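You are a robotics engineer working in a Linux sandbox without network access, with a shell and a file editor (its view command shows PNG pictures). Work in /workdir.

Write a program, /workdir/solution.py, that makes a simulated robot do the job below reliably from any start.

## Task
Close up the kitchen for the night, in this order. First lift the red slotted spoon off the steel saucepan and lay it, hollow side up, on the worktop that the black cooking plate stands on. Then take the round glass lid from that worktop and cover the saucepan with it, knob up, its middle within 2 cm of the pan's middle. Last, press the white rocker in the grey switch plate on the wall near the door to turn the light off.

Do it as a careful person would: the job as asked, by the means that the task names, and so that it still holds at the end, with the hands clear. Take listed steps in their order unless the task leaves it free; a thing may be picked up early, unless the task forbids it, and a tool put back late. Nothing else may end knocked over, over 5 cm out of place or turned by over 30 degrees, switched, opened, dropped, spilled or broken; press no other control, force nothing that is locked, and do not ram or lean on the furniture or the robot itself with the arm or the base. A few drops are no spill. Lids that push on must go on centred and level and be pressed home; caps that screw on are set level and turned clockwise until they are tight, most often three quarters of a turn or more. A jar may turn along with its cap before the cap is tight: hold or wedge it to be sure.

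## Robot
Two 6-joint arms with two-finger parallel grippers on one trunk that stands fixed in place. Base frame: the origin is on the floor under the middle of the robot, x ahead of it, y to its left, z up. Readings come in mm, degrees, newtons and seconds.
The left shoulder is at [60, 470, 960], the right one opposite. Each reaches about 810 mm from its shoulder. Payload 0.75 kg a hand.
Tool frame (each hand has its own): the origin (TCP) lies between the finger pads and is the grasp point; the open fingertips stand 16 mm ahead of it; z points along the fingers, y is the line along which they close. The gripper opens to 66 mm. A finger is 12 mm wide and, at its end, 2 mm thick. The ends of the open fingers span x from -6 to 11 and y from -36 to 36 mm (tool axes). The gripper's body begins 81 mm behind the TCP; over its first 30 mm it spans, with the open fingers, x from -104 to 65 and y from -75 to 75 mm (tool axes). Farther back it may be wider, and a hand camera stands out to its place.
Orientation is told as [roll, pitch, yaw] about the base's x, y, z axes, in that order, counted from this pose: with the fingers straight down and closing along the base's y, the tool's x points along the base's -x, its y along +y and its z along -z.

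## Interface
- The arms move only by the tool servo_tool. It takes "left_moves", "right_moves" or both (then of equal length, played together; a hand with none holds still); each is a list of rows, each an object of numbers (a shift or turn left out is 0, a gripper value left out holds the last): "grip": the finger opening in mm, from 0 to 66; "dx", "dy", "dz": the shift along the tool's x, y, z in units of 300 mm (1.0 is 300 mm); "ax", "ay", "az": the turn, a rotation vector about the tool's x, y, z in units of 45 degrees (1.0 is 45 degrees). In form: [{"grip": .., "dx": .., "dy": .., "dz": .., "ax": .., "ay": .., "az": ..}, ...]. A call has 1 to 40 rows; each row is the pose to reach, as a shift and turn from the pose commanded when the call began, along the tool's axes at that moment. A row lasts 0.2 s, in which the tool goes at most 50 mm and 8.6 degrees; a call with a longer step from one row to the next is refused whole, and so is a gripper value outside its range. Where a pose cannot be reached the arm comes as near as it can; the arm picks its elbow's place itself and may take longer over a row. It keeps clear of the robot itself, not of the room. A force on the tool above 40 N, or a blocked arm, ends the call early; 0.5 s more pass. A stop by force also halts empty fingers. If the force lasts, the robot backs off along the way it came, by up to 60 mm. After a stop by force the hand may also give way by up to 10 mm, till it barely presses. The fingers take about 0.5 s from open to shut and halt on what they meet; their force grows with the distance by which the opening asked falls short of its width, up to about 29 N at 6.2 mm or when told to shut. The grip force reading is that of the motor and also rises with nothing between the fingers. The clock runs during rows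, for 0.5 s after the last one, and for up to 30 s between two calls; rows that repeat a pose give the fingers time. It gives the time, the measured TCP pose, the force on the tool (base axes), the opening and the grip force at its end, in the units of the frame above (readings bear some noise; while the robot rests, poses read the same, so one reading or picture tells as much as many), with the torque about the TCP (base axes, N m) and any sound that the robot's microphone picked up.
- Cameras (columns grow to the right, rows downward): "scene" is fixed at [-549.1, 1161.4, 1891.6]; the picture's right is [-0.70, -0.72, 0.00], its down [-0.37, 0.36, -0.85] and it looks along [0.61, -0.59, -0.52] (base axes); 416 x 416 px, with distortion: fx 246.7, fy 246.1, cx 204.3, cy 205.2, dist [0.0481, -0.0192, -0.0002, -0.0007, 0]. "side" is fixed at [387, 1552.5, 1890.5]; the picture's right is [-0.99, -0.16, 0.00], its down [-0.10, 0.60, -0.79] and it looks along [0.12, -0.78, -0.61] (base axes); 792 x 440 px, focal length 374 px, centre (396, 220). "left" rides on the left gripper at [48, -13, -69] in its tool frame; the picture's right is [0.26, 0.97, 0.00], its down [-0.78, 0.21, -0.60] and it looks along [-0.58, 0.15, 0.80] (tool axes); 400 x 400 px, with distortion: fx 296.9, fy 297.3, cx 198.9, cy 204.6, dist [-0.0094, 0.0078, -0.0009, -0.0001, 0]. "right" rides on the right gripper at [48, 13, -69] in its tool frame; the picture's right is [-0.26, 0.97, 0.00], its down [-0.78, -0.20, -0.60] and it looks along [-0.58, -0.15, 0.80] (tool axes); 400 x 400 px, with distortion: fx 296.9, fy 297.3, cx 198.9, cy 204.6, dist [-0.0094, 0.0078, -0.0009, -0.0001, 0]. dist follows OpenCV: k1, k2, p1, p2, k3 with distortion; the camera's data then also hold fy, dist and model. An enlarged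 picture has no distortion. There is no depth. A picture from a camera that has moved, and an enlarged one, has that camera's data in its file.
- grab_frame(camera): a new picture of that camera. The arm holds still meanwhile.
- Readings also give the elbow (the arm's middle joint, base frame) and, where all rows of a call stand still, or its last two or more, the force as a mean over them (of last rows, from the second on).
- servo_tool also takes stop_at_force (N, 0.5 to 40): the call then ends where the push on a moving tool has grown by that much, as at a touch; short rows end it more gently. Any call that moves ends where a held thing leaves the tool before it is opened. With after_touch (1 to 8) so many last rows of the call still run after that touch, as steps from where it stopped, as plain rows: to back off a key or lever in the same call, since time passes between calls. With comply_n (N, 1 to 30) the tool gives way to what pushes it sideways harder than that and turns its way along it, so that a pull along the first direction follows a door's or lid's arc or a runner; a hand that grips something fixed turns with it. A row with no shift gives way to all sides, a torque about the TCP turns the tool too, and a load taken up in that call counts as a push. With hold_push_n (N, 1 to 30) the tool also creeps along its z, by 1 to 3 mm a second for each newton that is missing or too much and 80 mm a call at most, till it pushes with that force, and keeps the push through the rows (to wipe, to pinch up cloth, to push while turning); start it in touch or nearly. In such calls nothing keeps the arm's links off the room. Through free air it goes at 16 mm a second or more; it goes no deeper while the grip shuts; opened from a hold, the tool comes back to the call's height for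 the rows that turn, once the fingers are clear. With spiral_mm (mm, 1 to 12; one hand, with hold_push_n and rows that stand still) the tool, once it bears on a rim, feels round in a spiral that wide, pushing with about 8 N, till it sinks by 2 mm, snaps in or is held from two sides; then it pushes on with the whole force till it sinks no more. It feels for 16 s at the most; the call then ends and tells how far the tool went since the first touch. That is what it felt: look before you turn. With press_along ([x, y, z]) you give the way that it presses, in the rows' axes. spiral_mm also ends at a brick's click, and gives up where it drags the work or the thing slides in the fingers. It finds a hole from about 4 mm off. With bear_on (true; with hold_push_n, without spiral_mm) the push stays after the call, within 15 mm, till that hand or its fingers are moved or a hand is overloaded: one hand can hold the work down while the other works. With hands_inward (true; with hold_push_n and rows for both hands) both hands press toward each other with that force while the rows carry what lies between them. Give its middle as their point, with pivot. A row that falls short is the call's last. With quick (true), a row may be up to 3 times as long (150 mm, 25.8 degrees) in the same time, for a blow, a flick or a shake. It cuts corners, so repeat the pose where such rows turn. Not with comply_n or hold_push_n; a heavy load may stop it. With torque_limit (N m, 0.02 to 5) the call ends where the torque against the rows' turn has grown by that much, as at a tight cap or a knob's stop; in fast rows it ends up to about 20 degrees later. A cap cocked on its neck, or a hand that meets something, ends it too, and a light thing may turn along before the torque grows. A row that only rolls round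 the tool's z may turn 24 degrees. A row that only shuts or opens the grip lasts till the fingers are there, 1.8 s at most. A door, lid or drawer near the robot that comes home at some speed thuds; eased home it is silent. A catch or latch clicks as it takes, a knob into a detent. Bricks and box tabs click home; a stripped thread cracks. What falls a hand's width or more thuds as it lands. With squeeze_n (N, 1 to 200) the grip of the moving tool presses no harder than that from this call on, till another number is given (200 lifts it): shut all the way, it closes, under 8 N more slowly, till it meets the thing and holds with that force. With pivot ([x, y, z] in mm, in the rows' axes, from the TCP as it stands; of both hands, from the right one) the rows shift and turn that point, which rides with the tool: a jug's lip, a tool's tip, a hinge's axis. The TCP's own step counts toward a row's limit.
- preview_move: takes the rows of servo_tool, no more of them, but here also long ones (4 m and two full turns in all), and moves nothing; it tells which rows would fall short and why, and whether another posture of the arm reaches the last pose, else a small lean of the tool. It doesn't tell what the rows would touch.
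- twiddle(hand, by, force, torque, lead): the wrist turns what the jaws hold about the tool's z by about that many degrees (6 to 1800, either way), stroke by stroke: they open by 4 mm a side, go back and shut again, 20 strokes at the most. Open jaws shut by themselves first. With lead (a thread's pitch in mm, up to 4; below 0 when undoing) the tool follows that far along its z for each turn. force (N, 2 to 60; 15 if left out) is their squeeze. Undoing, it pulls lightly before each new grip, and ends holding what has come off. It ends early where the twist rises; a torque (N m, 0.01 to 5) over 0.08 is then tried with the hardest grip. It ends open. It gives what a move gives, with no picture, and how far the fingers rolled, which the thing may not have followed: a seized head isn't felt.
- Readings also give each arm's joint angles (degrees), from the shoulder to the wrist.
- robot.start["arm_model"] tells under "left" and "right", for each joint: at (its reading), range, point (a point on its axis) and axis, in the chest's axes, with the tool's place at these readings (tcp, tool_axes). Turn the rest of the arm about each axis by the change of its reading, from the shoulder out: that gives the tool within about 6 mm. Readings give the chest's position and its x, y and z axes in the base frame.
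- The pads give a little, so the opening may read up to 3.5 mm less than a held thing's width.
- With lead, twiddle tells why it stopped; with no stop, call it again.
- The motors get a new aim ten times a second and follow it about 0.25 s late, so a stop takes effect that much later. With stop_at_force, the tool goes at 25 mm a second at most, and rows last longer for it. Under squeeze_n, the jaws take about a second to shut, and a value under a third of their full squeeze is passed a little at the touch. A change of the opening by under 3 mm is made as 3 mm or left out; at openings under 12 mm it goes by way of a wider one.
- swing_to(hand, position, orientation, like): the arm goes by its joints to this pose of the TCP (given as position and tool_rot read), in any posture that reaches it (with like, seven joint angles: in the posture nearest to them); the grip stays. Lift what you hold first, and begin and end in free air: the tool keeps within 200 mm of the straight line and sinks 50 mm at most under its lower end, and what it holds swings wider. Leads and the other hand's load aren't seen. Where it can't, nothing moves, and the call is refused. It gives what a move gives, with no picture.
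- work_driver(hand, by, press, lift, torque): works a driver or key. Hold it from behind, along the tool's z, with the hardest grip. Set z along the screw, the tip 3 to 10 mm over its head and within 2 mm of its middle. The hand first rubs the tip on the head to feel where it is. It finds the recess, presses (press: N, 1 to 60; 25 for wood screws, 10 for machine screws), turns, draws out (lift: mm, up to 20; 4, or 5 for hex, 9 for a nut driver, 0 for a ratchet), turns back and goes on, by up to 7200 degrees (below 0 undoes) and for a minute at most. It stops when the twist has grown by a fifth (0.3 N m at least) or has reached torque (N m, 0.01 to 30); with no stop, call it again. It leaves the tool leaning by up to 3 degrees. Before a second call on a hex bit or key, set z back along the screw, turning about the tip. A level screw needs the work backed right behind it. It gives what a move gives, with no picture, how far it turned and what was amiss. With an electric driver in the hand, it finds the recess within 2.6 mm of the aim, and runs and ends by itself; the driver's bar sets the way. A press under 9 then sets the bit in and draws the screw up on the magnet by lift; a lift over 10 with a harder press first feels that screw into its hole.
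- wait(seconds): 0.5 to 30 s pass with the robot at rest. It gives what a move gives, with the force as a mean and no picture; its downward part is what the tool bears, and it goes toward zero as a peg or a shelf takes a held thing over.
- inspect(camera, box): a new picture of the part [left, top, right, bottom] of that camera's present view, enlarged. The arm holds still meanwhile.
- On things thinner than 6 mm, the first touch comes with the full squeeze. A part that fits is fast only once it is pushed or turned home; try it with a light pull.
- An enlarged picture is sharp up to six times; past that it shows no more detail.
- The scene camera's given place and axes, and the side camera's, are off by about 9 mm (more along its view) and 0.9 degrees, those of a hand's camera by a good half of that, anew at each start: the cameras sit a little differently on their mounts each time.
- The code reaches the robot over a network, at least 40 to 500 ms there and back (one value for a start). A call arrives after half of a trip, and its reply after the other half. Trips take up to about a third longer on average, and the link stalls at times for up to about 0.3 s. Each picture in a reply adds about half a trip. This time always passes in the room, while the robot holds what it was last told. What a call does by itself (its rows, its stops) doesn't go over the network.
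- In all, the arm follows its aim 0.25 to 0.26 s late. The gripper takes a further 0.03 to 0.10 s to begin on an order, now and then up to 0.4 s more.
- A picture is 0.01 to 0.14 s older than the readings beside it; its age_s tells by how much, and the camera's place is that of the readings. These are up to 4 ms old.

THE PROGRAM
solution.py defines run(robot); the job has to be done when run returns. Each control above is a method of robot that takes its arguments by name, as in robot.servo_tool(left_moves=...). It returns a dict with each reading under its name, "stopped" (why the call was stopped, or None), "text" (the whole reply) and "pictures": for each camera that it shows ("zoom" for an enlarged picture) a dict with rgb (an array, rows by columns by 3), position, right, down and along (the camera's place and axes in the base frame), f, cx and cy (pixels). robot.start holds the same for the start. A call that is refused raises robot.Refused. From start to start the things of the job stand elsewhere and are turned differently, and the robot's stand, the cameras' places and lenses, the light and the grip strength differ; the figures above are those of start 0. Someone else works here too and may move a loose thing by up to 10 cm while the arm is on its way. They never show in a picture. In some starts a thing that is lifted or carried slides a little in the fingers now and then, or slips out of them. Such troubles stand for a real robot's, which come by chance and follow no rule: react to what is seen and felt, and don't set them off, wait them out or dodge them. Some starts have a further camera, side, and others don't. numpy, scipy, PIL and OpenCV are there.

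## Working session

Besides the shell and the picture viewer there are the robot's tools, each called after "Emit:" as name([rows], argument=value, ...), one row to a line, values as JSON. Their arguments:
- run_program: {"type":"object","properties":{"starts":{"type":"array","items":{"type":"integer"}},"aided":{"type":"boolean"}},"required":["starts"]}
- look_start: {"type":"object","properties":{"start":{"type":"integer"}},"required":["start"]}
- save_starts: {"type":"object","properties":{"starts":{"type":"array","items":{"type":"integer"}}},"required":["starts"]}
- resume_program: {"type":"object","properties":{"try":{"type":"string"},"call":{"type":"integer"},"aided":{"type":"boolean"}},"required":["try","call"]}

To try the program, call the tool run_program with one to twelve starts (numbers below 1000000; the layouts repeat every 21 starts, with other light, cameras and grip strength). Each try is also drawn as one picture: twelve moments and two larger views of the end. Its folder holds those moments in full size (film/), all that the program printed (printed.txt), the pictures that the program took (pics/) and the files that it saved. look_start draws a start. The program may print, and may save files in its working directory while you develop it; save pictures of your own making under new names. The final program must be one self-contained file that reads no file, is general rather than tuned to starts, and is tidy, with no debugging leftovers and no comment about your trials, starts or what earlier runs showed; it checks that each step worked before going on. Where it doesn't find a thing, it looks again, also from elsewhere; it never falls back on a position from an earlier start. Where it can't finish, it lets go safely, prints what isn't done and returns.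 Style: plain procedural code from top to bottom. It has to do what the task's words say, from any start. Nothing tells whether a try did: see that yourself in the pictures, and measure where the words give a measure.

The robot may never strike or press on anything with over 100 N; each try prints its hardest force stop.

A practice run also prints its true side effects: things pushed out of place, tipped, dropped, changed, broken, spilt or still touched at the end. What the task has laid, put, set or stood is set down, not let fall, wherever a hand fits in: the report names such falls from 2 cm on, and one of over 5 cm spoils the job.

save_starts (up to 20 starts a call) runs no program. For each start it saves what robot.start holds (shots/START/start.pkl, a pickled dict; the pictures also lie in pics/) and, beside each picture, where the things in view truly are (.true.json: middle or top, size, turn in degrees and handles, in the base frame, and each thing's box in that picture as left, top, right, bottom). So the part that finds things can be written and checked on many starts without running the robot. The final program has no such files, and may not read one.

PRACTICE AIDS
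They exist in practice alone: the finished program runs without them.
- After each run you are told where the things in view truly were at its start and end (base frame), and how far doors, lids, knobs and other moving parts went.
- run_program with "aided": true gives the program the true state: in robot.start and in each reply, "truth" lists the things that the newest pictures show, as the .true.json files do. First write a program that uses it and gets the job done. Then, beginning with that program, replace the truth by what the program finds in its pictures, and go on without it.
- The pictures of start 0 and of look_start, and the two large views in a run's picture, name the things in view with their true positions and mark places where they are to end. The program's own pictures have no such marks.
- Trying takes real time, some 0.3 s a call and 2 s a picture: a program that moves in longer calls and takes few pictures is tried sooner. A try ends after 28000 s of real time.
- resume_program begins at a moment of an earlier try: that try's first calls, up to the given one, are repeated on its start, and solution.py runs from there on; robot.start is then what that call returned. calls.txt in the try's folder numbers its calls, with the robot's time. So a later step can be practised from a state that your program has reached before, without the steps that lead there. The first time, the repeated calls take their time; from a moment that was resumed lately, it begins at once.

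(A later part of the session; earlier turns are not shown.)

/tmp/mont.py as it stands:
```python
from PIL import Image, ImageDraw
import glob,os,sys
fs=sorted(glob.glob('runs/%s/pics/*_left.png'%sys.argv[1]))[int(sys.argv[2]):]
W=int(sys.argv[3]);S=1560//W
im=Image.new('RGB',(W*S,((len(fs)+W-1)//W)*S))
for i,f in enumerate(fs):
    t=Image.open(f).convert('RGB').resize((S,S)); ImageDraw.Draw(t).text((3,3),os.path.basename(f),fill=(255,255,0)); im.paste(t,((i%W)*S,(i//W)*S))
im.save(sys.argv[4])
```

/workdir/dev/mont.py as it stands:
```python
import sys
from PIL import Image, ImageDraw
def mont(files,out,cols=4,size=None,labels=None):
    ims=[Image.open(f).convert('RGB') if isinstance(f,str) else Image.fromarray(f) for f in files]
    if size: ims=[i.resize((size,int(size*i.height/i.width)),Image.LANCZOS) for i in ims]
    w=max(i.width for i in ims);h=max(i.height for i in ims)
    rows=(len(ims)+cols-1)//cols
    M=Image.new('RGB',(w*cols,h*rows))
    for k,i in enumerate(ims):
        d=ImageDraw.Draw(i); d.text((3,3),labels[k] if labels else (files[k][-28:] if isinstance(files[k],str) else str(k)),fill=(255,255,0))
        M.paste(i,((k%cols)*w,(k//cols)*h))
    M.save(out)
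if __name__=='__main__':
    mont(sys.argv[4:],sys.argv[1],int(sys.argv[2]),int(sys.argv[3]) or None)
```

Emit:
run_program(starts=[1501,2744,3902,4417,5263,6098,7355,8820,9146,10573,11230,12689])

```text
start 1501: the program ran to its end; ended at 183 s after 88 calls; force stops 0; side effects: none; picture: runs/043_start1501/film.png
truly, at the start (base frame, mm): slotted spoon middle [565.0, 380.0, 1078.0], turned -5.0 degrees; right sink unit worktop top [588.0, 628.0, 910.0], turned -90.0 degrees; saucepan lid middle [389.0, 942.0, 939.0], turned -77.0 degrees; saucepan middle [529.0, 437.0, 1024.0], turned 135.0 degrees; light switch rocker middle [0.0, -685.0, 1243.0], turned to 7.0 degrees (shut -7.0, open 7.0); induction plate heat dial middle [397.0, 370.0, 947.0], turned to 210.0 degrees (shut 210.0, open 0.0); induction plate middle [573.0, 450.0, 942.0], turned -90.0 degrees; top sink unit drawer middle [525.0, 571.0, 787.0], slid to 0.0 (shut 0.0, open 475.0)
truly, at the end (base frame, mm): slotted spoon middle [497.0, 734.0, 922.0], turned -16.0 degrees; right sink unit worktop top [588.0, 628.0, 910.0], turned -90.0 degrees; saucepan lid middle [588.0, 377.0, 1090.0], turned -142.0 degrees; saucepan middle [529.0, 437.0, 1024.0], turned 135.0 degrees; light switch rocker middle [0.0, -685.0, 1243.0], turned to -6.9 degrees (shut -7.0, open 7.0); induction plate middle [573.0, 450.0, 942.0], turned -90.0 degrees; induction plate heat dial middle [397.0, 370.0, 947.0], turned to 210.0 degrees (shut 210.0, open 0.0)
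truly, parts that move: light switch rocker turns from -7 (shut) to 7 (open) degrees: 7 at the start, -6.9 to 7 on the way, -6.9 at the end; induction plate heat dial turns from 210 (shut) to 0 (open) degrees: 210 at the start, 210 to 210 on the way, 210 at the end; top sink unit drawer slides from 0 (shut) to 475 (open) mm: 0 at the start, 0 to 0 on the way, 0 at the end; second sink unit drawer slides from 0 (shut) to 475 (open) mm: 0 at the start, 0 to 0 on the way, 0 at the end
Done: the spoon lies on the worktop, the lid is on the pan and the light is off.

start 2744: the program ran to its end; ended at 193 s after 96 calls; force stops 0; side effects: none; picture: runs/043_start2744/film.png
truly, at the start (base frame, mm): slotted spoon middle [603.0, 422.0, 1078.0], turned 75.0 degrees; right sink unit worktop top [588.0, 578.0, 910.0], turned -90.0 degrees; saucepan lid middle [531.0, 857.0, 939.0], turned -13.0 degrees; saucepan middle [541.0, 397.0, 1024.0], turned -145.0 degrees; light switch rocker middle [0.0, -735.0, 1243.0], turned to 7.0 degrees (shut -7.0, open 7.0); induction plate heat dial middle [397.0, 320.0, 947.0], turned to 210.0 degrees (shut 210.0, open 0.0); induction plate middle [573.0, 400.0, 942.0], turned -90.0 degrees; top sink unit drawer middle [525.0, 521.0, 787.0], slid to 0.0 (shut 0.0, open 475.0)
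truly, at the end (base frame, mm): slotted spoon middle [495.0, 633.0, 922.0], turned 7.0 degrees; right sink unit worktop top [588.0, 578.0, 910.0], turned -90.0 degrees; saucepan lid middle [610.0, 445.0, 1090.0], turned -54.0 degrees; saucepan middle [541.0, 397.0, 1024.0], turned -145.0 degrees; light switch rocker middle [0.0, -735.0, 1243.0], turned to -6.9 degrees (shut -7.0, open 7.0); induction plate middle [573.0, 400.0, 942.0], turned -90.0 degrees; induction plate heat dial middle [397.0, 320.0, 947.0], turned to 210.0 degrees (shut 210.0, open 0.0); induction plate plug middle [879.0, 600.0, 1080.0], turned -90.0 degrees
truly, parts that move: light switch rocker turns from -7 (shut) to 7 (open) degrees: 7 at the start, -6.9 to 7 on the way, -6.9 at the end; induction plate heat dial turns from 210 (shut) to 0 (open) degrees: 210 at the start, 210 to 210 on the way, 210 at the end; top sink unit drawer slides from 0 (shut) to 475 (open) mm: 0 at the start, 0 to 0 on the way, 0 at the end; second sink unit drawer slides from 0 (shut) to 475 (open) mm: 0 at the start, 0 to 0 on the way, 0 at the end; tap lever turns from 0 (shut) to 40 (open) degrees: 0 at the start, 0 to 0 on the way, 0 at the end
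Done: the spoon lies on the worktop, the lid is on the pan and the light is off.

start 3902: the program ran to its end; ended at 226 s after 99 calls; force stops 0; side effects: none; picture: runs/043_start3902/film.png
truly, at the start (base frame, mm): slotted spoon middle [688.0, 358.0, 1078.0], turned 42.0 degrees; right sink unit worktop top [688.0, 578.0, 910.0], turned -90.0 degrees; saucepan lid middle [508.0, 883.0, 939.0], turned 27.0 degrees; saucepan middle [623.0, 371.0, 1024.0], turned -178.0 degrees; light switch rocker middle [100.0, -735.0, 1243.0], turned to 7.0 degrees (shut -7.0, open 7.0); induction plate heat dial middle [497.0, 320.0, 947.0], turned to 210.0 degrees (shut 210.0, open 0.0); induction plate middle [673.0, 400.0, 942.0], turned -90.0 degrees
truly, at the end (base frame, mm): slotted spoon middle [572.0, 685.0, 922.0], turned 41.0 degrees; right sink unit worktop top [688.0, 578.0, 910.0], turned -90.0 degrees; saucepan lid middle [707.0, 373.0, 1090.0], turned -24.0 degrees; saucepan middle [623.0, 370.0, 1024.0], turned -178.0 degrees; light switch rocker middle [100.0, -735.0, 1243.0], turned to -7.0 degrees (shut -7.0, open 7.0); induction plate middle [673.0, 400.0, 942.0], turned -90.0 degrees; induction plate heat dial middle [497.0, 320.0, 947.0], turned to 210.0 degrees (shut 210.0, open 0.0)
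truly, parts that move: light switch rocker turns from -7 (shut) to 7 (open) degrees: 7 at the start, -7 to 7 on the way, -7 at the end; induction plate heat dial turns from 210 (shut) to 0 (open) degrees: 210 at the start, 210 to 210 on the way, 210 at the end; top sink unit drawer slides from 0 (shut) to 475 (open) mm: 0 at the start, 0 to 0 on the way, 0 at the end; second sink unit drawer slides from 0 (shut) to 475 (open) mm: 0 at the start, 0 to 0 on the way, 0 at the end
Done: the spoon lies on the worktop, the lid is on the pan and the light is off.

start 4417: the program ran to its end; ended at 201 s after 89 calls; force stops 0; side effects: none; picture: runs/043_start4417/film.png
truly, at the start (base frame, mm): slotted spoon middle [551.0, 539.0, 1078.0], turned 151.0 degrees; right sink unit worktop top [588.0, 678.0, 910.0], turned -90.0 degrees; saucepan lid middle [512.0, 773.0, 939.0], turned 101.0 degrees; saucepan middle [561.0, 473.0, 1024.0], turned -69.0 degrees; light switch rocker middle [0.0, -635.0, 1243.0], turned to 7.0 degrees (shut -7.0, open 7.0); induction plate heat dial middle [397.0, 420.0, 947.0], turned to 210.0 degrees (shut 210.0, open 0.0); induction plate middle [573.0, 500.0, 942.0], turned -90.0 degrees
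truly, at the end (base frame, mm): slotted spoon middle [362.0, 770.0, 922.0], turned 80.0 degrees; right sink unit worktop top [588.0, 678.0, 910.0], turned -90.0 degrees; saucepan lid middle [531.0, 551.0, 1090.0], turned 75.0 degrees; saucepan middle [561.0, 473.0, 1024.0], turned -69.0 degrees; light switch rocker middle [0.0, -635.0, 1243.0], turned to -6.9 degrees (shut -7.0, open 7.0); induction plate heat dial middle [397.0, 420.0, 947.0], turned to 210.0 degrees (shut 210.0, open 0.0); induction plate middle [573.0, 500.0, 942.0], turned -90.0 degrees
truly, parts that move: light switch rocker turns from -7 (shut) to 7 (open) degrees: 7 at the start, -6.9 to 7 on the way, -6.9 at the end; induction plate heat dial turns from 210 (shut) to 0 (open) degrees: 210 at the start, 210 to 210 on the way, 210 at the end; top sink unit drawer slides from 0 (shut) to 475 (open) mm: 0 at the start, 0 to 0 on the way, 0 at the end; second sink unit drawer slides from 0 (shut) to 475 (open) mm: 0 at the start, 0 to 0 on the way, 0 at the end
Done: the spoon lies on the worktop, the lid is on the pan and the light is off.

start 5263: the program ran to its end; ended at 202 s after 94 calls; force stops 0; side effects: none; picture: runs/043_start5263/film.png
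truly, at the start (base frame, mm): slotted spoon middle [602.0, 438.0, 1078.0], turned 55.0 degrees; right sink unit worktop top [588.0, 678.0, 910.0], turned -90.0 degrees; saucepan lid middle [481.0, 874.0, 939.0], turned -71.0 degrees; saucepan middle [535.0, 435.0, 1024.0], turned -165.0 degrees; light switch rocker middle [0.0, -635.0, 1243.0], turned to 7.0 degrees (shut -7.0, open 7.0); induction plate heat dial middle [397.0, 420.0, 947.0], turned to 210.0 degrees (shut 210.0, open 0.0); induction plate middle [573.0, 500.0, 942.0], turned -90.0 degrees
truly, at the end (base frame, mm): slotted spoon middle [575.0, 734.0, 922.0], turned 10.0 degrees; right sink unit worktop top [588.0, 678.0, 910.0], turned -90.0 degrees; saucepan lid middle [615.0, 456.0, 1090.0], turned -116.0 degrees; saucepan middle [535.0, 435.0, 1024.0], turned -165.0 degrees; light switch rocker middle [0.0, -635.0, 1243.0], turned to -7.0 degrees (shut -7.0, open 7.0); induction plate middle [573.0, 500.0, 942.0], turned -90.0 degrees; induction plate heat dial middle [397.0, 420.0, 947.0], turned to 210.0 degrees (shut 210.0, open 0.0); induction plate plug middle [879.0, 700.0, 1080.0], turned -90.0 degrees
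truly, parts that move: light switch rocker turns from -7 (shut) to 7 (open) degrees: 7 at the start, -7 to 7 on the way, -7 at the end; induction plate heat dial turns from 210 (shut) to 0 (open) degrees: 210 at the start, 210 to 210 on the way, 210 at the end; top sink unit drawer slides from 0 (shut) to 475 (open) mm: 0 at the start, 0 to 0 on the way, 0 at the end; second sink unit drawer slides from 0 (shut) to 475 (open) mm: 0 at the start, 0 to 0 on the way, 0 at the end
Done: the spoon lies on the worktop, the lid is on the pan and the light is off.

start 6098: the program ran to its end; ended at 208 s after 95 calls; force stops 0; side effects: none; picture: runs/043_start6098/film.png
truly, at the start (base frame, mm): slotted spoon middle [690.0, 544.0, 1078.0], turned 149.0 degrees; right sink unit worktop top [688.0, 678.0, 910.0], turned -90.0 degrees; saucepan lid middle [565.0, 934.0, 939.0], turned -5.0 degrees; saucepan middle [697.0, 477.0, 1024.0], turned -71.0 degrees; light switch rocker middle [100.0, -635.0, 1243.0], turned to 7.0 degrees (shut -7.0, open 7.0); induction plate heat dial middle [497.0, 420.0, 947.0], turned to 210.0 degrees (shut 210.0, open 0.0); induction plate middle [673.0, 500.0, 942.0], turned -90.0 degrees
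truly, at the end (base frame, mm): slotted spoon middle [590.0, 773.0, 922.0], turned 176.0 degrees; right sink unit worktop top [688.0, 678.0, 910.0], turned -90.0 degrees; saucepan lid middle [670.0, 557.0, 1090.0], turned -42.0 degrees; saucepan middle [697.0, 477.0, 1024.0], turned -71.0 degrees; light switch rocker middle [100.0, -635.0, 1243.0], turned to -6.9 degrees (shut -7.0, open 7.0); induction plate middle [673.0, 500.0, 942.0], turned -90.0 degrees; induction plate heat dial middle [497.0, 420.0, 947.0], turned to 210.0 degrees (shut 210.0, open 0.0)
truly, parts that move: light switch rocker turns from -7 (shut) to 7 (open) degrees: 7 at the start, -6.9 to 7 on the way, -6.9 at the end; induction plate heat dial turns from 210 (shut) to 0 (open) degrees: 210 at the start, 210 to 210 on the way, 210 at the end; top sink unit drawer slides from 0 (shut) to 475 (open) mm: 0 at the start, 0 to 0 on the way, 0 at the end; second sink unit drawer slides from 0 (shut) to 475 (open) mm: 0 at the start, 0 to 0 on the way, 0 at the end
Done: the spoon lies on the worktop, the lid is on the pan and the light is off.

start 7355: the program ran to its end; ended at 250 s after 112 calls; force stops 0; side effects: none; picture: runs/043_start7355/film.png
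truly, at the start (base frame, mm): slotted spoon middle [602.0, 350.0, 1078.0], turned 45.0 degrees; right sink unit worktop top [588.0, 578.0, 910.0], turned -90.0 degrees; saucepan lid middle [421.0, 812.0, 939.0], turned 144.0 degrees; saucepan middle [536.0, 359.0, 1024.0], turned -175.0 degrees; light switch rocker middle [0.0, -735.0, 1243.0], turned to 7.0 degrees (shut -7.0, open 7.0); induction plate heat dial middle [397.0, 320.0, 947.0], turned to 210.0 degrees (shut 210.0, open 0.0); induction plate middle [573.0, 400.0, 942.0], turned -90.0 degrees; top sink unit drawer middle [525.0, 521.0, 787.0], slid to 0.0 (shut 0.0, open 475.0)
truly, at the end (base frame, mm): slotted spoon middle [573.0, 642.0, 922.0], turned 2.0 degrees; right sink unit worktop top [588.0, 578.0, 910.0], turned -90.0 degrees; saucepan lid middle [619.0, 366.0, 1090.0], turned 84.0 degrees; saucepan middle [536.0, 359.0, 1024.0], turned -175.0 degrees; light switch rocker middle [0.0, -735.0, 1243.0], turned to -6.9 degrees (shut -7.0, open 7.0); induction plate heat dial middle [397.0, 320.0, 947.0], turned to 210.0 degrees (shut 210.0, open 0.0); induction plate middle [573.0, 400.0, 942.0], turned -90.0 degrees; top sink unit drawer middle [525.0, 521.0, 787.0], slid to 0.0 (shut 0.0, open 475.0)
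truly, parts that move: light switch rocker turns from -7 (shut) to 7 (open) degrees: 7 at the start, -6.9 to 7 on the way, -6.9 at the end; induction plate heat dial turns from 210 (shut) to 0 (open) degrees: 210 at the start, 210 to 210 on the way, 210 at the end; top sink unit drawer slides from 0 (shut) to 475 (open) mm: 0 at the start, 0 to 0 on the way, 0 at the end; second sink unit drawer slides from 0 (shut) to 475 (open) mm: 0 at the start, 0 to 0 on the way, 0 at the end
Done: the spoon lies on the worktop, the lid is on the pan and the light is off.

start 8820: the program ran to its end; ended at 191 s after 83 calls; force stops 0; side effects: none; picture: runs/043_start8820/film.png
truly, at the start (base frame, mm): slotted spoon middle [642.0, 442.0, 1078.0], turned 40.0 degrees; right sink unit worktop top [638.0, 678.0, 910.0], turned -90.0 degrees; saucepan lid middle [544.0, 987.0, 939.0], turned 55.0 degrees; saucepan middle [577.0, 456.0, 1024.0], turned -180.0 degrees; light switch rocker middle [50.0, -635.0, 1243.0], turned to 7.0 degrees (shut -7.0, open 7.0); induction plate heat dial middle [447.0, 420.0, 947.0], turned to 210.0 degrees (shut 210.0, open 0.0); induction plate middle [623.0, 500.0, 942.0], turned -90.0 degrees
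truly, at the end (base frame, mm): slotted spoon middle [541.0, 762.0, 922.0], turned 0.0 degrees; right sink unit worktop top [638.0, 678.0, 910.0], turned -90.0 degrees; saucepan lid middle [659.0, 456.0, 1091.0], turned 7.0 degrees; saucepan middle [577.0, 456.0, 1024.0], turned -180.0 degrees; light switch rocker middle [50.0, -635.0, 1243.0], turned to -6.9 degrees (shut -7.0, open 7.0); induction plate middle [623.0, 500.0, 942.0], turned -90.0 degrees; induction plate heat dial middle [447.0, 420.0, 947.0], turned to 210.0 degrees (shut 210.0, open 0.0)
truly, parts that move: light switch rocker turns from -7 (shut) to 7 (open) degrees: 7 at the start, -6.9 to 7 on the way, -6.9 at the end; induction plate heat dial turns from 210 (shut) to 0 (open) degrees: 210 at the start, 210 to 210 on the way, 210 at the end; top sink unit drawer slides from 0 (shut) to 475 (open) mm: 0 at the start, 0 to 0 on the way, 0 at the end; second sink unit drawer slides from 0 (shut) to 475 (open) mm: 0 at the start, 0 to 0 on the way, 0 at the end
Done: the spoon lies on the worktop, the lid is on the pan and the light is off.

start 9146: the program ran to its end; ended at 191 s after 92 calls; force stops 0; side effects: none; picture: runs/043_start9146/film.png
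truly, at the start (base frame, mm): slotted spoon middle [609.0, 419.0, 1078.0], turned 49.0 degrees; right sink unit worktop top [588.0, 578.0, 910.0], turned -90.0 degrees; saucepan lid middle [392.0, 730.0, 939.0], turned 10.0 degrees; saucepan middle [543.0, 424.0, 1024.0], turned -171.0 degrees; light switch rocker middle [0.0, -735.0, 1243.0], turned to 7.0 degrees (shut -7.0, open 7.0); induction plate heat dial middle [397.0, 320.0, 947.0], turned to 210.0 degrees (shut 210.0, open 0.0); induction plate middle [573.0, 400.0, 942.0], turned -90.0 degrees; top sink unit drawer middle [525.0, 521.0, 787.0], slid to 0.0 (shut 0.0, open 475.0)
truly, at the end (base frame, mm): slotted spoon middle [572.0, 770.0, 922.0], turned 89.0 degrees; right sink unit worktop top [588.0, 578.0, 910.0], turned -90.0 degrees; saucepan lid middle [624.0, 437.0, 1090.0], turned -31.0 degrees; saucepan middle [543.0, 424.0, 1024.0], turned -171.0 degrees; light switch rocker middle [0.0, -735.0, 1243.0], turned to -7.0 degrees (shut -7.0, open 7.0); induction plate middle [573.0, 400.0, 942.0], turned -90.0 degrees; induction plate heat dial middle [397.0, 320.0, 947.0], turned to 210.0 degrees (shut 210.0, open 0.0); induction plate plug middle [879.0, 600.0, 1080.0], turned -90.0 degrees
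truly, parts that move: light switch rocker turns from -7 (shut) to 7 (open) degrees: 7 at the start, -7 to 7 on the way, -7 at the end; induction plate heat dial turns from 210 (shut) to 0 (open) degrees: 210 at the start, 210 to 210 on the way, 210 at the end; top sink unit drawer slides from 0 (shut) to 475 (open) mm: 0 at the start, 0 to 0 on the way, 0 at the end; second sink unit drawer slides from 0 (shut) to 475 (open) mm: 0 at the start, 0 to 0 on the way, 0 at the end
Done: the spoon lies on the worktop, the lid is on the pan and the light is off.

start 10573: the program ran to its end; ended at 199 s after 96 calls; force stops 0; side effects: none; picture: runs/043_start10573/film.png
truly, at the start (base frame, mm): slotted spoon middle [565.0, 380.0, 1078.0], turned -5.0 degrees; right sink unit worktop top [588.0, 628.0, 910.0], turned -90.0 degrees; saucepan lid middle [389.0, 942.0, 939.0], turned -77.0 degrees; saucepan middle [529.0, 437.0, 1024.0], turned 135.0 degrees; light switch rocker middle [0.0, -685.0, 1243.0], turned to 7.0 degrees (shut -7.0, open 7.0); induction plate heat dial middle [397.0, 370.0, 947.0], turned to 210.0 degrees (shut 210.0, open 0.0); induction plate middle [573.0, 450.0, 942.0], turned -90.0 degrees; top sink unit drawer middle [525.0, 571.0, 787.0], slid to 0.0 (shut 0.0, open 475.0)
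truly, at the end (base frame, mm): slotted spoon middle [488.0, 733.0, 922.0], turned -16.0 degrees; right sink unit worktop top [588.0, 628.0, 910.0], turned -90.0 degrees; saucepan lid middle [588.0, 378.0, 1090.0], turned -136.0 degrees; saucepan middle [529.0, 437.0, 1024.0], turned 135.0 degrees; light switch rocker middle [0.0, -685.0, 1243.0], turned to -6.9 degrees (shut -7.0, open 7.0); induction plate middle [573.0, 450.0, 942.0], turned -90.0 degrees; induction plate heat dial middle [397.0, 370.0, 947.0], turned to 210.0 degrees (shut 210.0, open 0.0)
truly, parts that move: light switch rocker turns from -7 (shut) to 7 (open) degrees: 7 at the start, -6.9 to 7 on the way, -6.9 at the end; induction plate heat dial turns from 210 (shut) to 0 (open) degrees: 210 at the start, 210 to 210 on the way, 210 at the end; top sink unit drawer slides from 0 (shut) to 475 (open) mm: 0 at the start, 0 to 0 on the way, 0 at the end; second sink unit drawer slides from 0 (shut) to 475 (open) mm: 0 at the start, 0 to 0 on the way, 0 at the end
Done: the spoon lies on the worktop, the lid is on the pan and the light is off.

start 11230: the program ran to its end; ended at 233 s after 91 calls; force stops 0; side effects: none; picture: runs/043_start11230/film.png
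truly, at the start (base frame, mm): slotted spoon middle [644.0, 401.0, 1078.0], turned 10.0 degrees; right sink unit worktop top [638.0, 628.0, 910.0], turned -90.0 degrees; saucepan lid middle [494.0, 841.0, 939.0], turned 14.0 degrees; saucepan middle [595.0, 446.0, 1024.0], turned 150.0 degrees; light switch rocker middle [50.0, -685.0, 1243.0], turned to 7.0 degrees (shut -7.0, open 7.0); induction plate heat dial middle [447.0, 370.0, 947.0], turned to 210.0 degrees (shut 210.0, open 0.0); induction plate middle [623.0, 450.0, 942.0], turned -90.0 degrees
truly, at the end (base frame, mm): slotted spoon middle [546.0, 687.0, 922.0], turned 9.0 degrees; right sink unit worktop top [638.0, 628.0, 910.0], turned -90.0 degrees; saucepan lid middle [667.0, 404.0, 1091.0], turned -35.0 degrees; saucepan middle [595.0, 446.0, 1024.0], turned 150.0 degrees; light switch rocker middle [50.0, -685.0, 1243.0], turned to -6.9 degrees (shut -7.0, open 7.0); induction plate heat dial middle [447.0, 370.0, 947.0], turned to 210.0 degrees (shut 210.0, open 0.0); induction plate middle [623.0, 450.0, 942.0], turned -90.0 degrees; top sink unit drawer middle [575.0, 571.0, 787.0], slid to 0.0 (shut 0.0, open 475.0)
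truly, parts that move: light switch rocker turns from -7 (shut) to 7 (open) degrees: 7 at the start, -6.9 to 7 on the way, -6.9 at the end; induction plate heat dial turns from 210 (shut) to 0 (open) degrees: 210 at the start, 210 to 210 on the way, 210 at the end; top sink unit drawer slides from 0 (shut) to 475 (open) mm: 0 at the start, 0 to 0 on the way, 0 at the end; second sink unit drawer slides from 0 (shut) to 475 (open) mm: 0 at the start, 0 to 0 on the way, 0 at the end
Done: the spoon lies on the worktop, the lid is on the pan and the light is off.

start 12689: the program ran to its end; ended at 201 s after 91 calls; force stops 0; side effects: none; picture: runs/043_start12689/film.png
truly, at the start (base frame, mm): slotted spoon middle [602.0, 350.0, 1078.0], turned 45.0 degrees; right sink unit worktop top [588.0, 578.0, 910.0], turned -90.0 degrees; saucepan lid middle [421.0, 812.0, 939.0], turned 144.0 degrees; saucepan middle [536.0, 359.0, 1024.0], turned -175.0 degrees; light switch rocker middle [0.0, -735.0, 1243.0], turned to 7.0 degrees (shut -7.0, open 7.0); induction plate heat dial middle [397.0, 320.0, 947.0], turned to 210.0 degrees (shut 210.0, open 0.0); induction plate middle [573.0, 400.0, 942.0], turned -90.0 degrees; top sink unit drawer middle [525.0, 521.0, 787.0], slid to 0.0 (shut 0.0, open 475.0)
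truly, at the end (base frame, mm): slotted spoon middle [507.0, 631.0, 922.0], turned 9.0 degrees; right sink unit worktop top [588.0, 578.0, 910.0], turned -90.0 degrees; saucepan lid middle [619.0, 366.0, 1090.0], turned 90.0 degrees; saucepan middle [536.0, 359.0, 1024.0], turned -175.0 degrees; light switch rocker middle [0.0, -735.0, 1243.0], turned to -7.0 degrees (shut -7.0, open 7.0); induction plate heat dial middle [397.0, 320.0, 947.0], turned to 210.0 degrees (shut 210.0, open 0.0); induction plate middle [573.0, 400.0, 942.0], turned -90.0 degrees; top sink unit drawer middle [525.0, 521.0, 787.0], slid to 0.0 (shut 0.0, open 475.0)
truly, parts that move: light switch rocker turns from -7 (shut) to 7 (open) degrees: 7 at the start, -7 to 7 on the way, -7 at the end; induction plate heat dial turns from 210 (shut) to 0 (open) degrees: 210 at the start, 210 to 210 on the way, 210 at the end; top sink unit drawer slides from 0 (shut) to 475 (open) mm: 0 at the start, 0 to 0 on the way, 0 at the end; second sink unit drawer slides from 0 (shut) to 475 (open) mm: 0 at the start, 0 to 0 on the way, 0 at the end
Done: the spoon lies on the worktop, the lid is on the pan and the light is off.
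```

```bash
cd /workdir; python3 - <<'E'
import math,glob,os
import numpy as np
from PIL import Image, ImageDraw
D={1501:(588,377,529,437,135),2744:(610,445,541,397,-145),3902:(707,373,623,370,-178),4417:(531,551,561,473,-69),5263:(615,456,535,435,-165),6098:(670,557,697,477,-71),7355:(619,366,536,359,-175),8820:(659,456,577,456,-180),9146:(624,437,543,424,-171),10573:(588,378,529,437,135),11230:(667,404,595,446,150),12689:(619,366,536,359,-175)}
S=260
im=Image.new('RGB',(6*S,4*S))
for i,(k,(a,b,c,d,y)) in enumerate(D.items()):
    fs=sorted(glob.glob('runs/043_start%d/pics/*_left.png'%k))
    print(k, round(math.hypot(a-(c-83*math.cos(math.radians(y))),b-(d-83*math.sin(math.radians(y)))),1), len(fs))
    def red(f):
        r=np.asarray(Image.open(f).convert('RGB')).astype(int); return ((r[...,0]-r[...,1])>40).sum()
    sp=[f for f in fs[12:-1] if red(f)>300]
    late=[f for f in fs[12:16] if red(f)>300][-1]
    for j,f in enumerate((late,fs[-1])):
        t=Image.open(f).convert('RGB').resize((S,S)); ImageDraw.Draw(t).text((3,3),'%d %s'%(k,os.path.basename(f)),fill=(255,255,0)); im.paste(t,(((2*i+j)%6)*S,((2*i+j)//6)*S))
im.save('/tmp/ma.png')
E
python3 /tmp/mont.py 043_start7355 9 8 /tmp/mb.png; cmp solution.py runs/043_start7355/solution.py && echo same; grep -c "harness\|truth\|pickle" solution.py
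```

```text
1501 1.3 18
2744 1.1 18
3902 1.1 18
4417 0.6 18
5263 0.5 18
6098 1.5 19
7355 0.4 21
8820 1.0 18
9146 1.0 18
10573 0.4 21
11230 0.5 21
12689 0.4 18
same
0
```

View /tmp/ma.png

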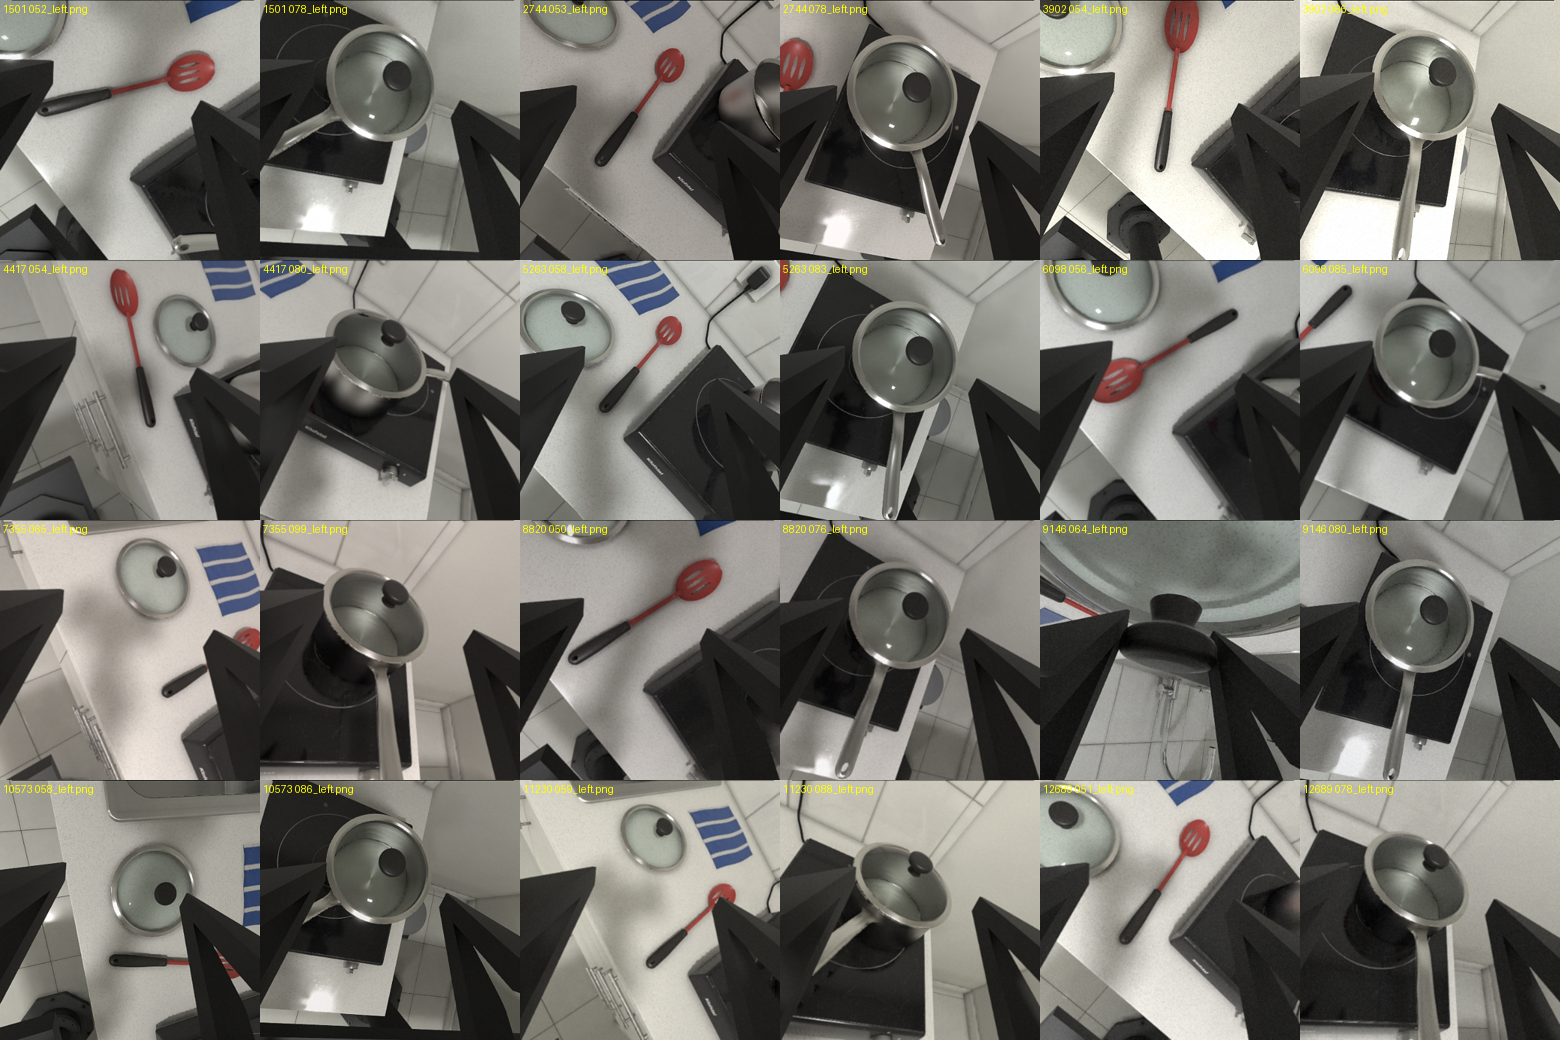

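View /tmp/mb.png

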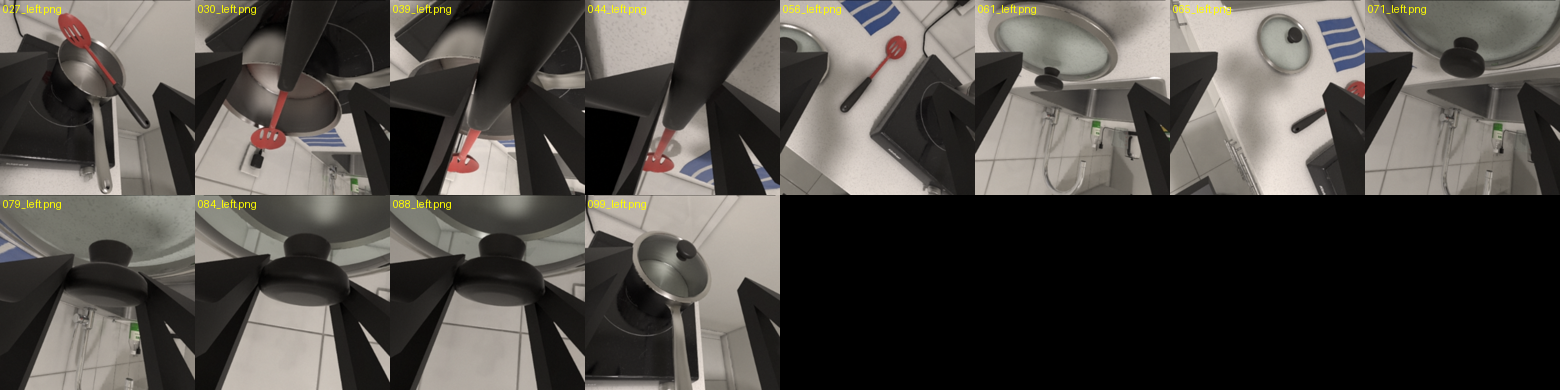

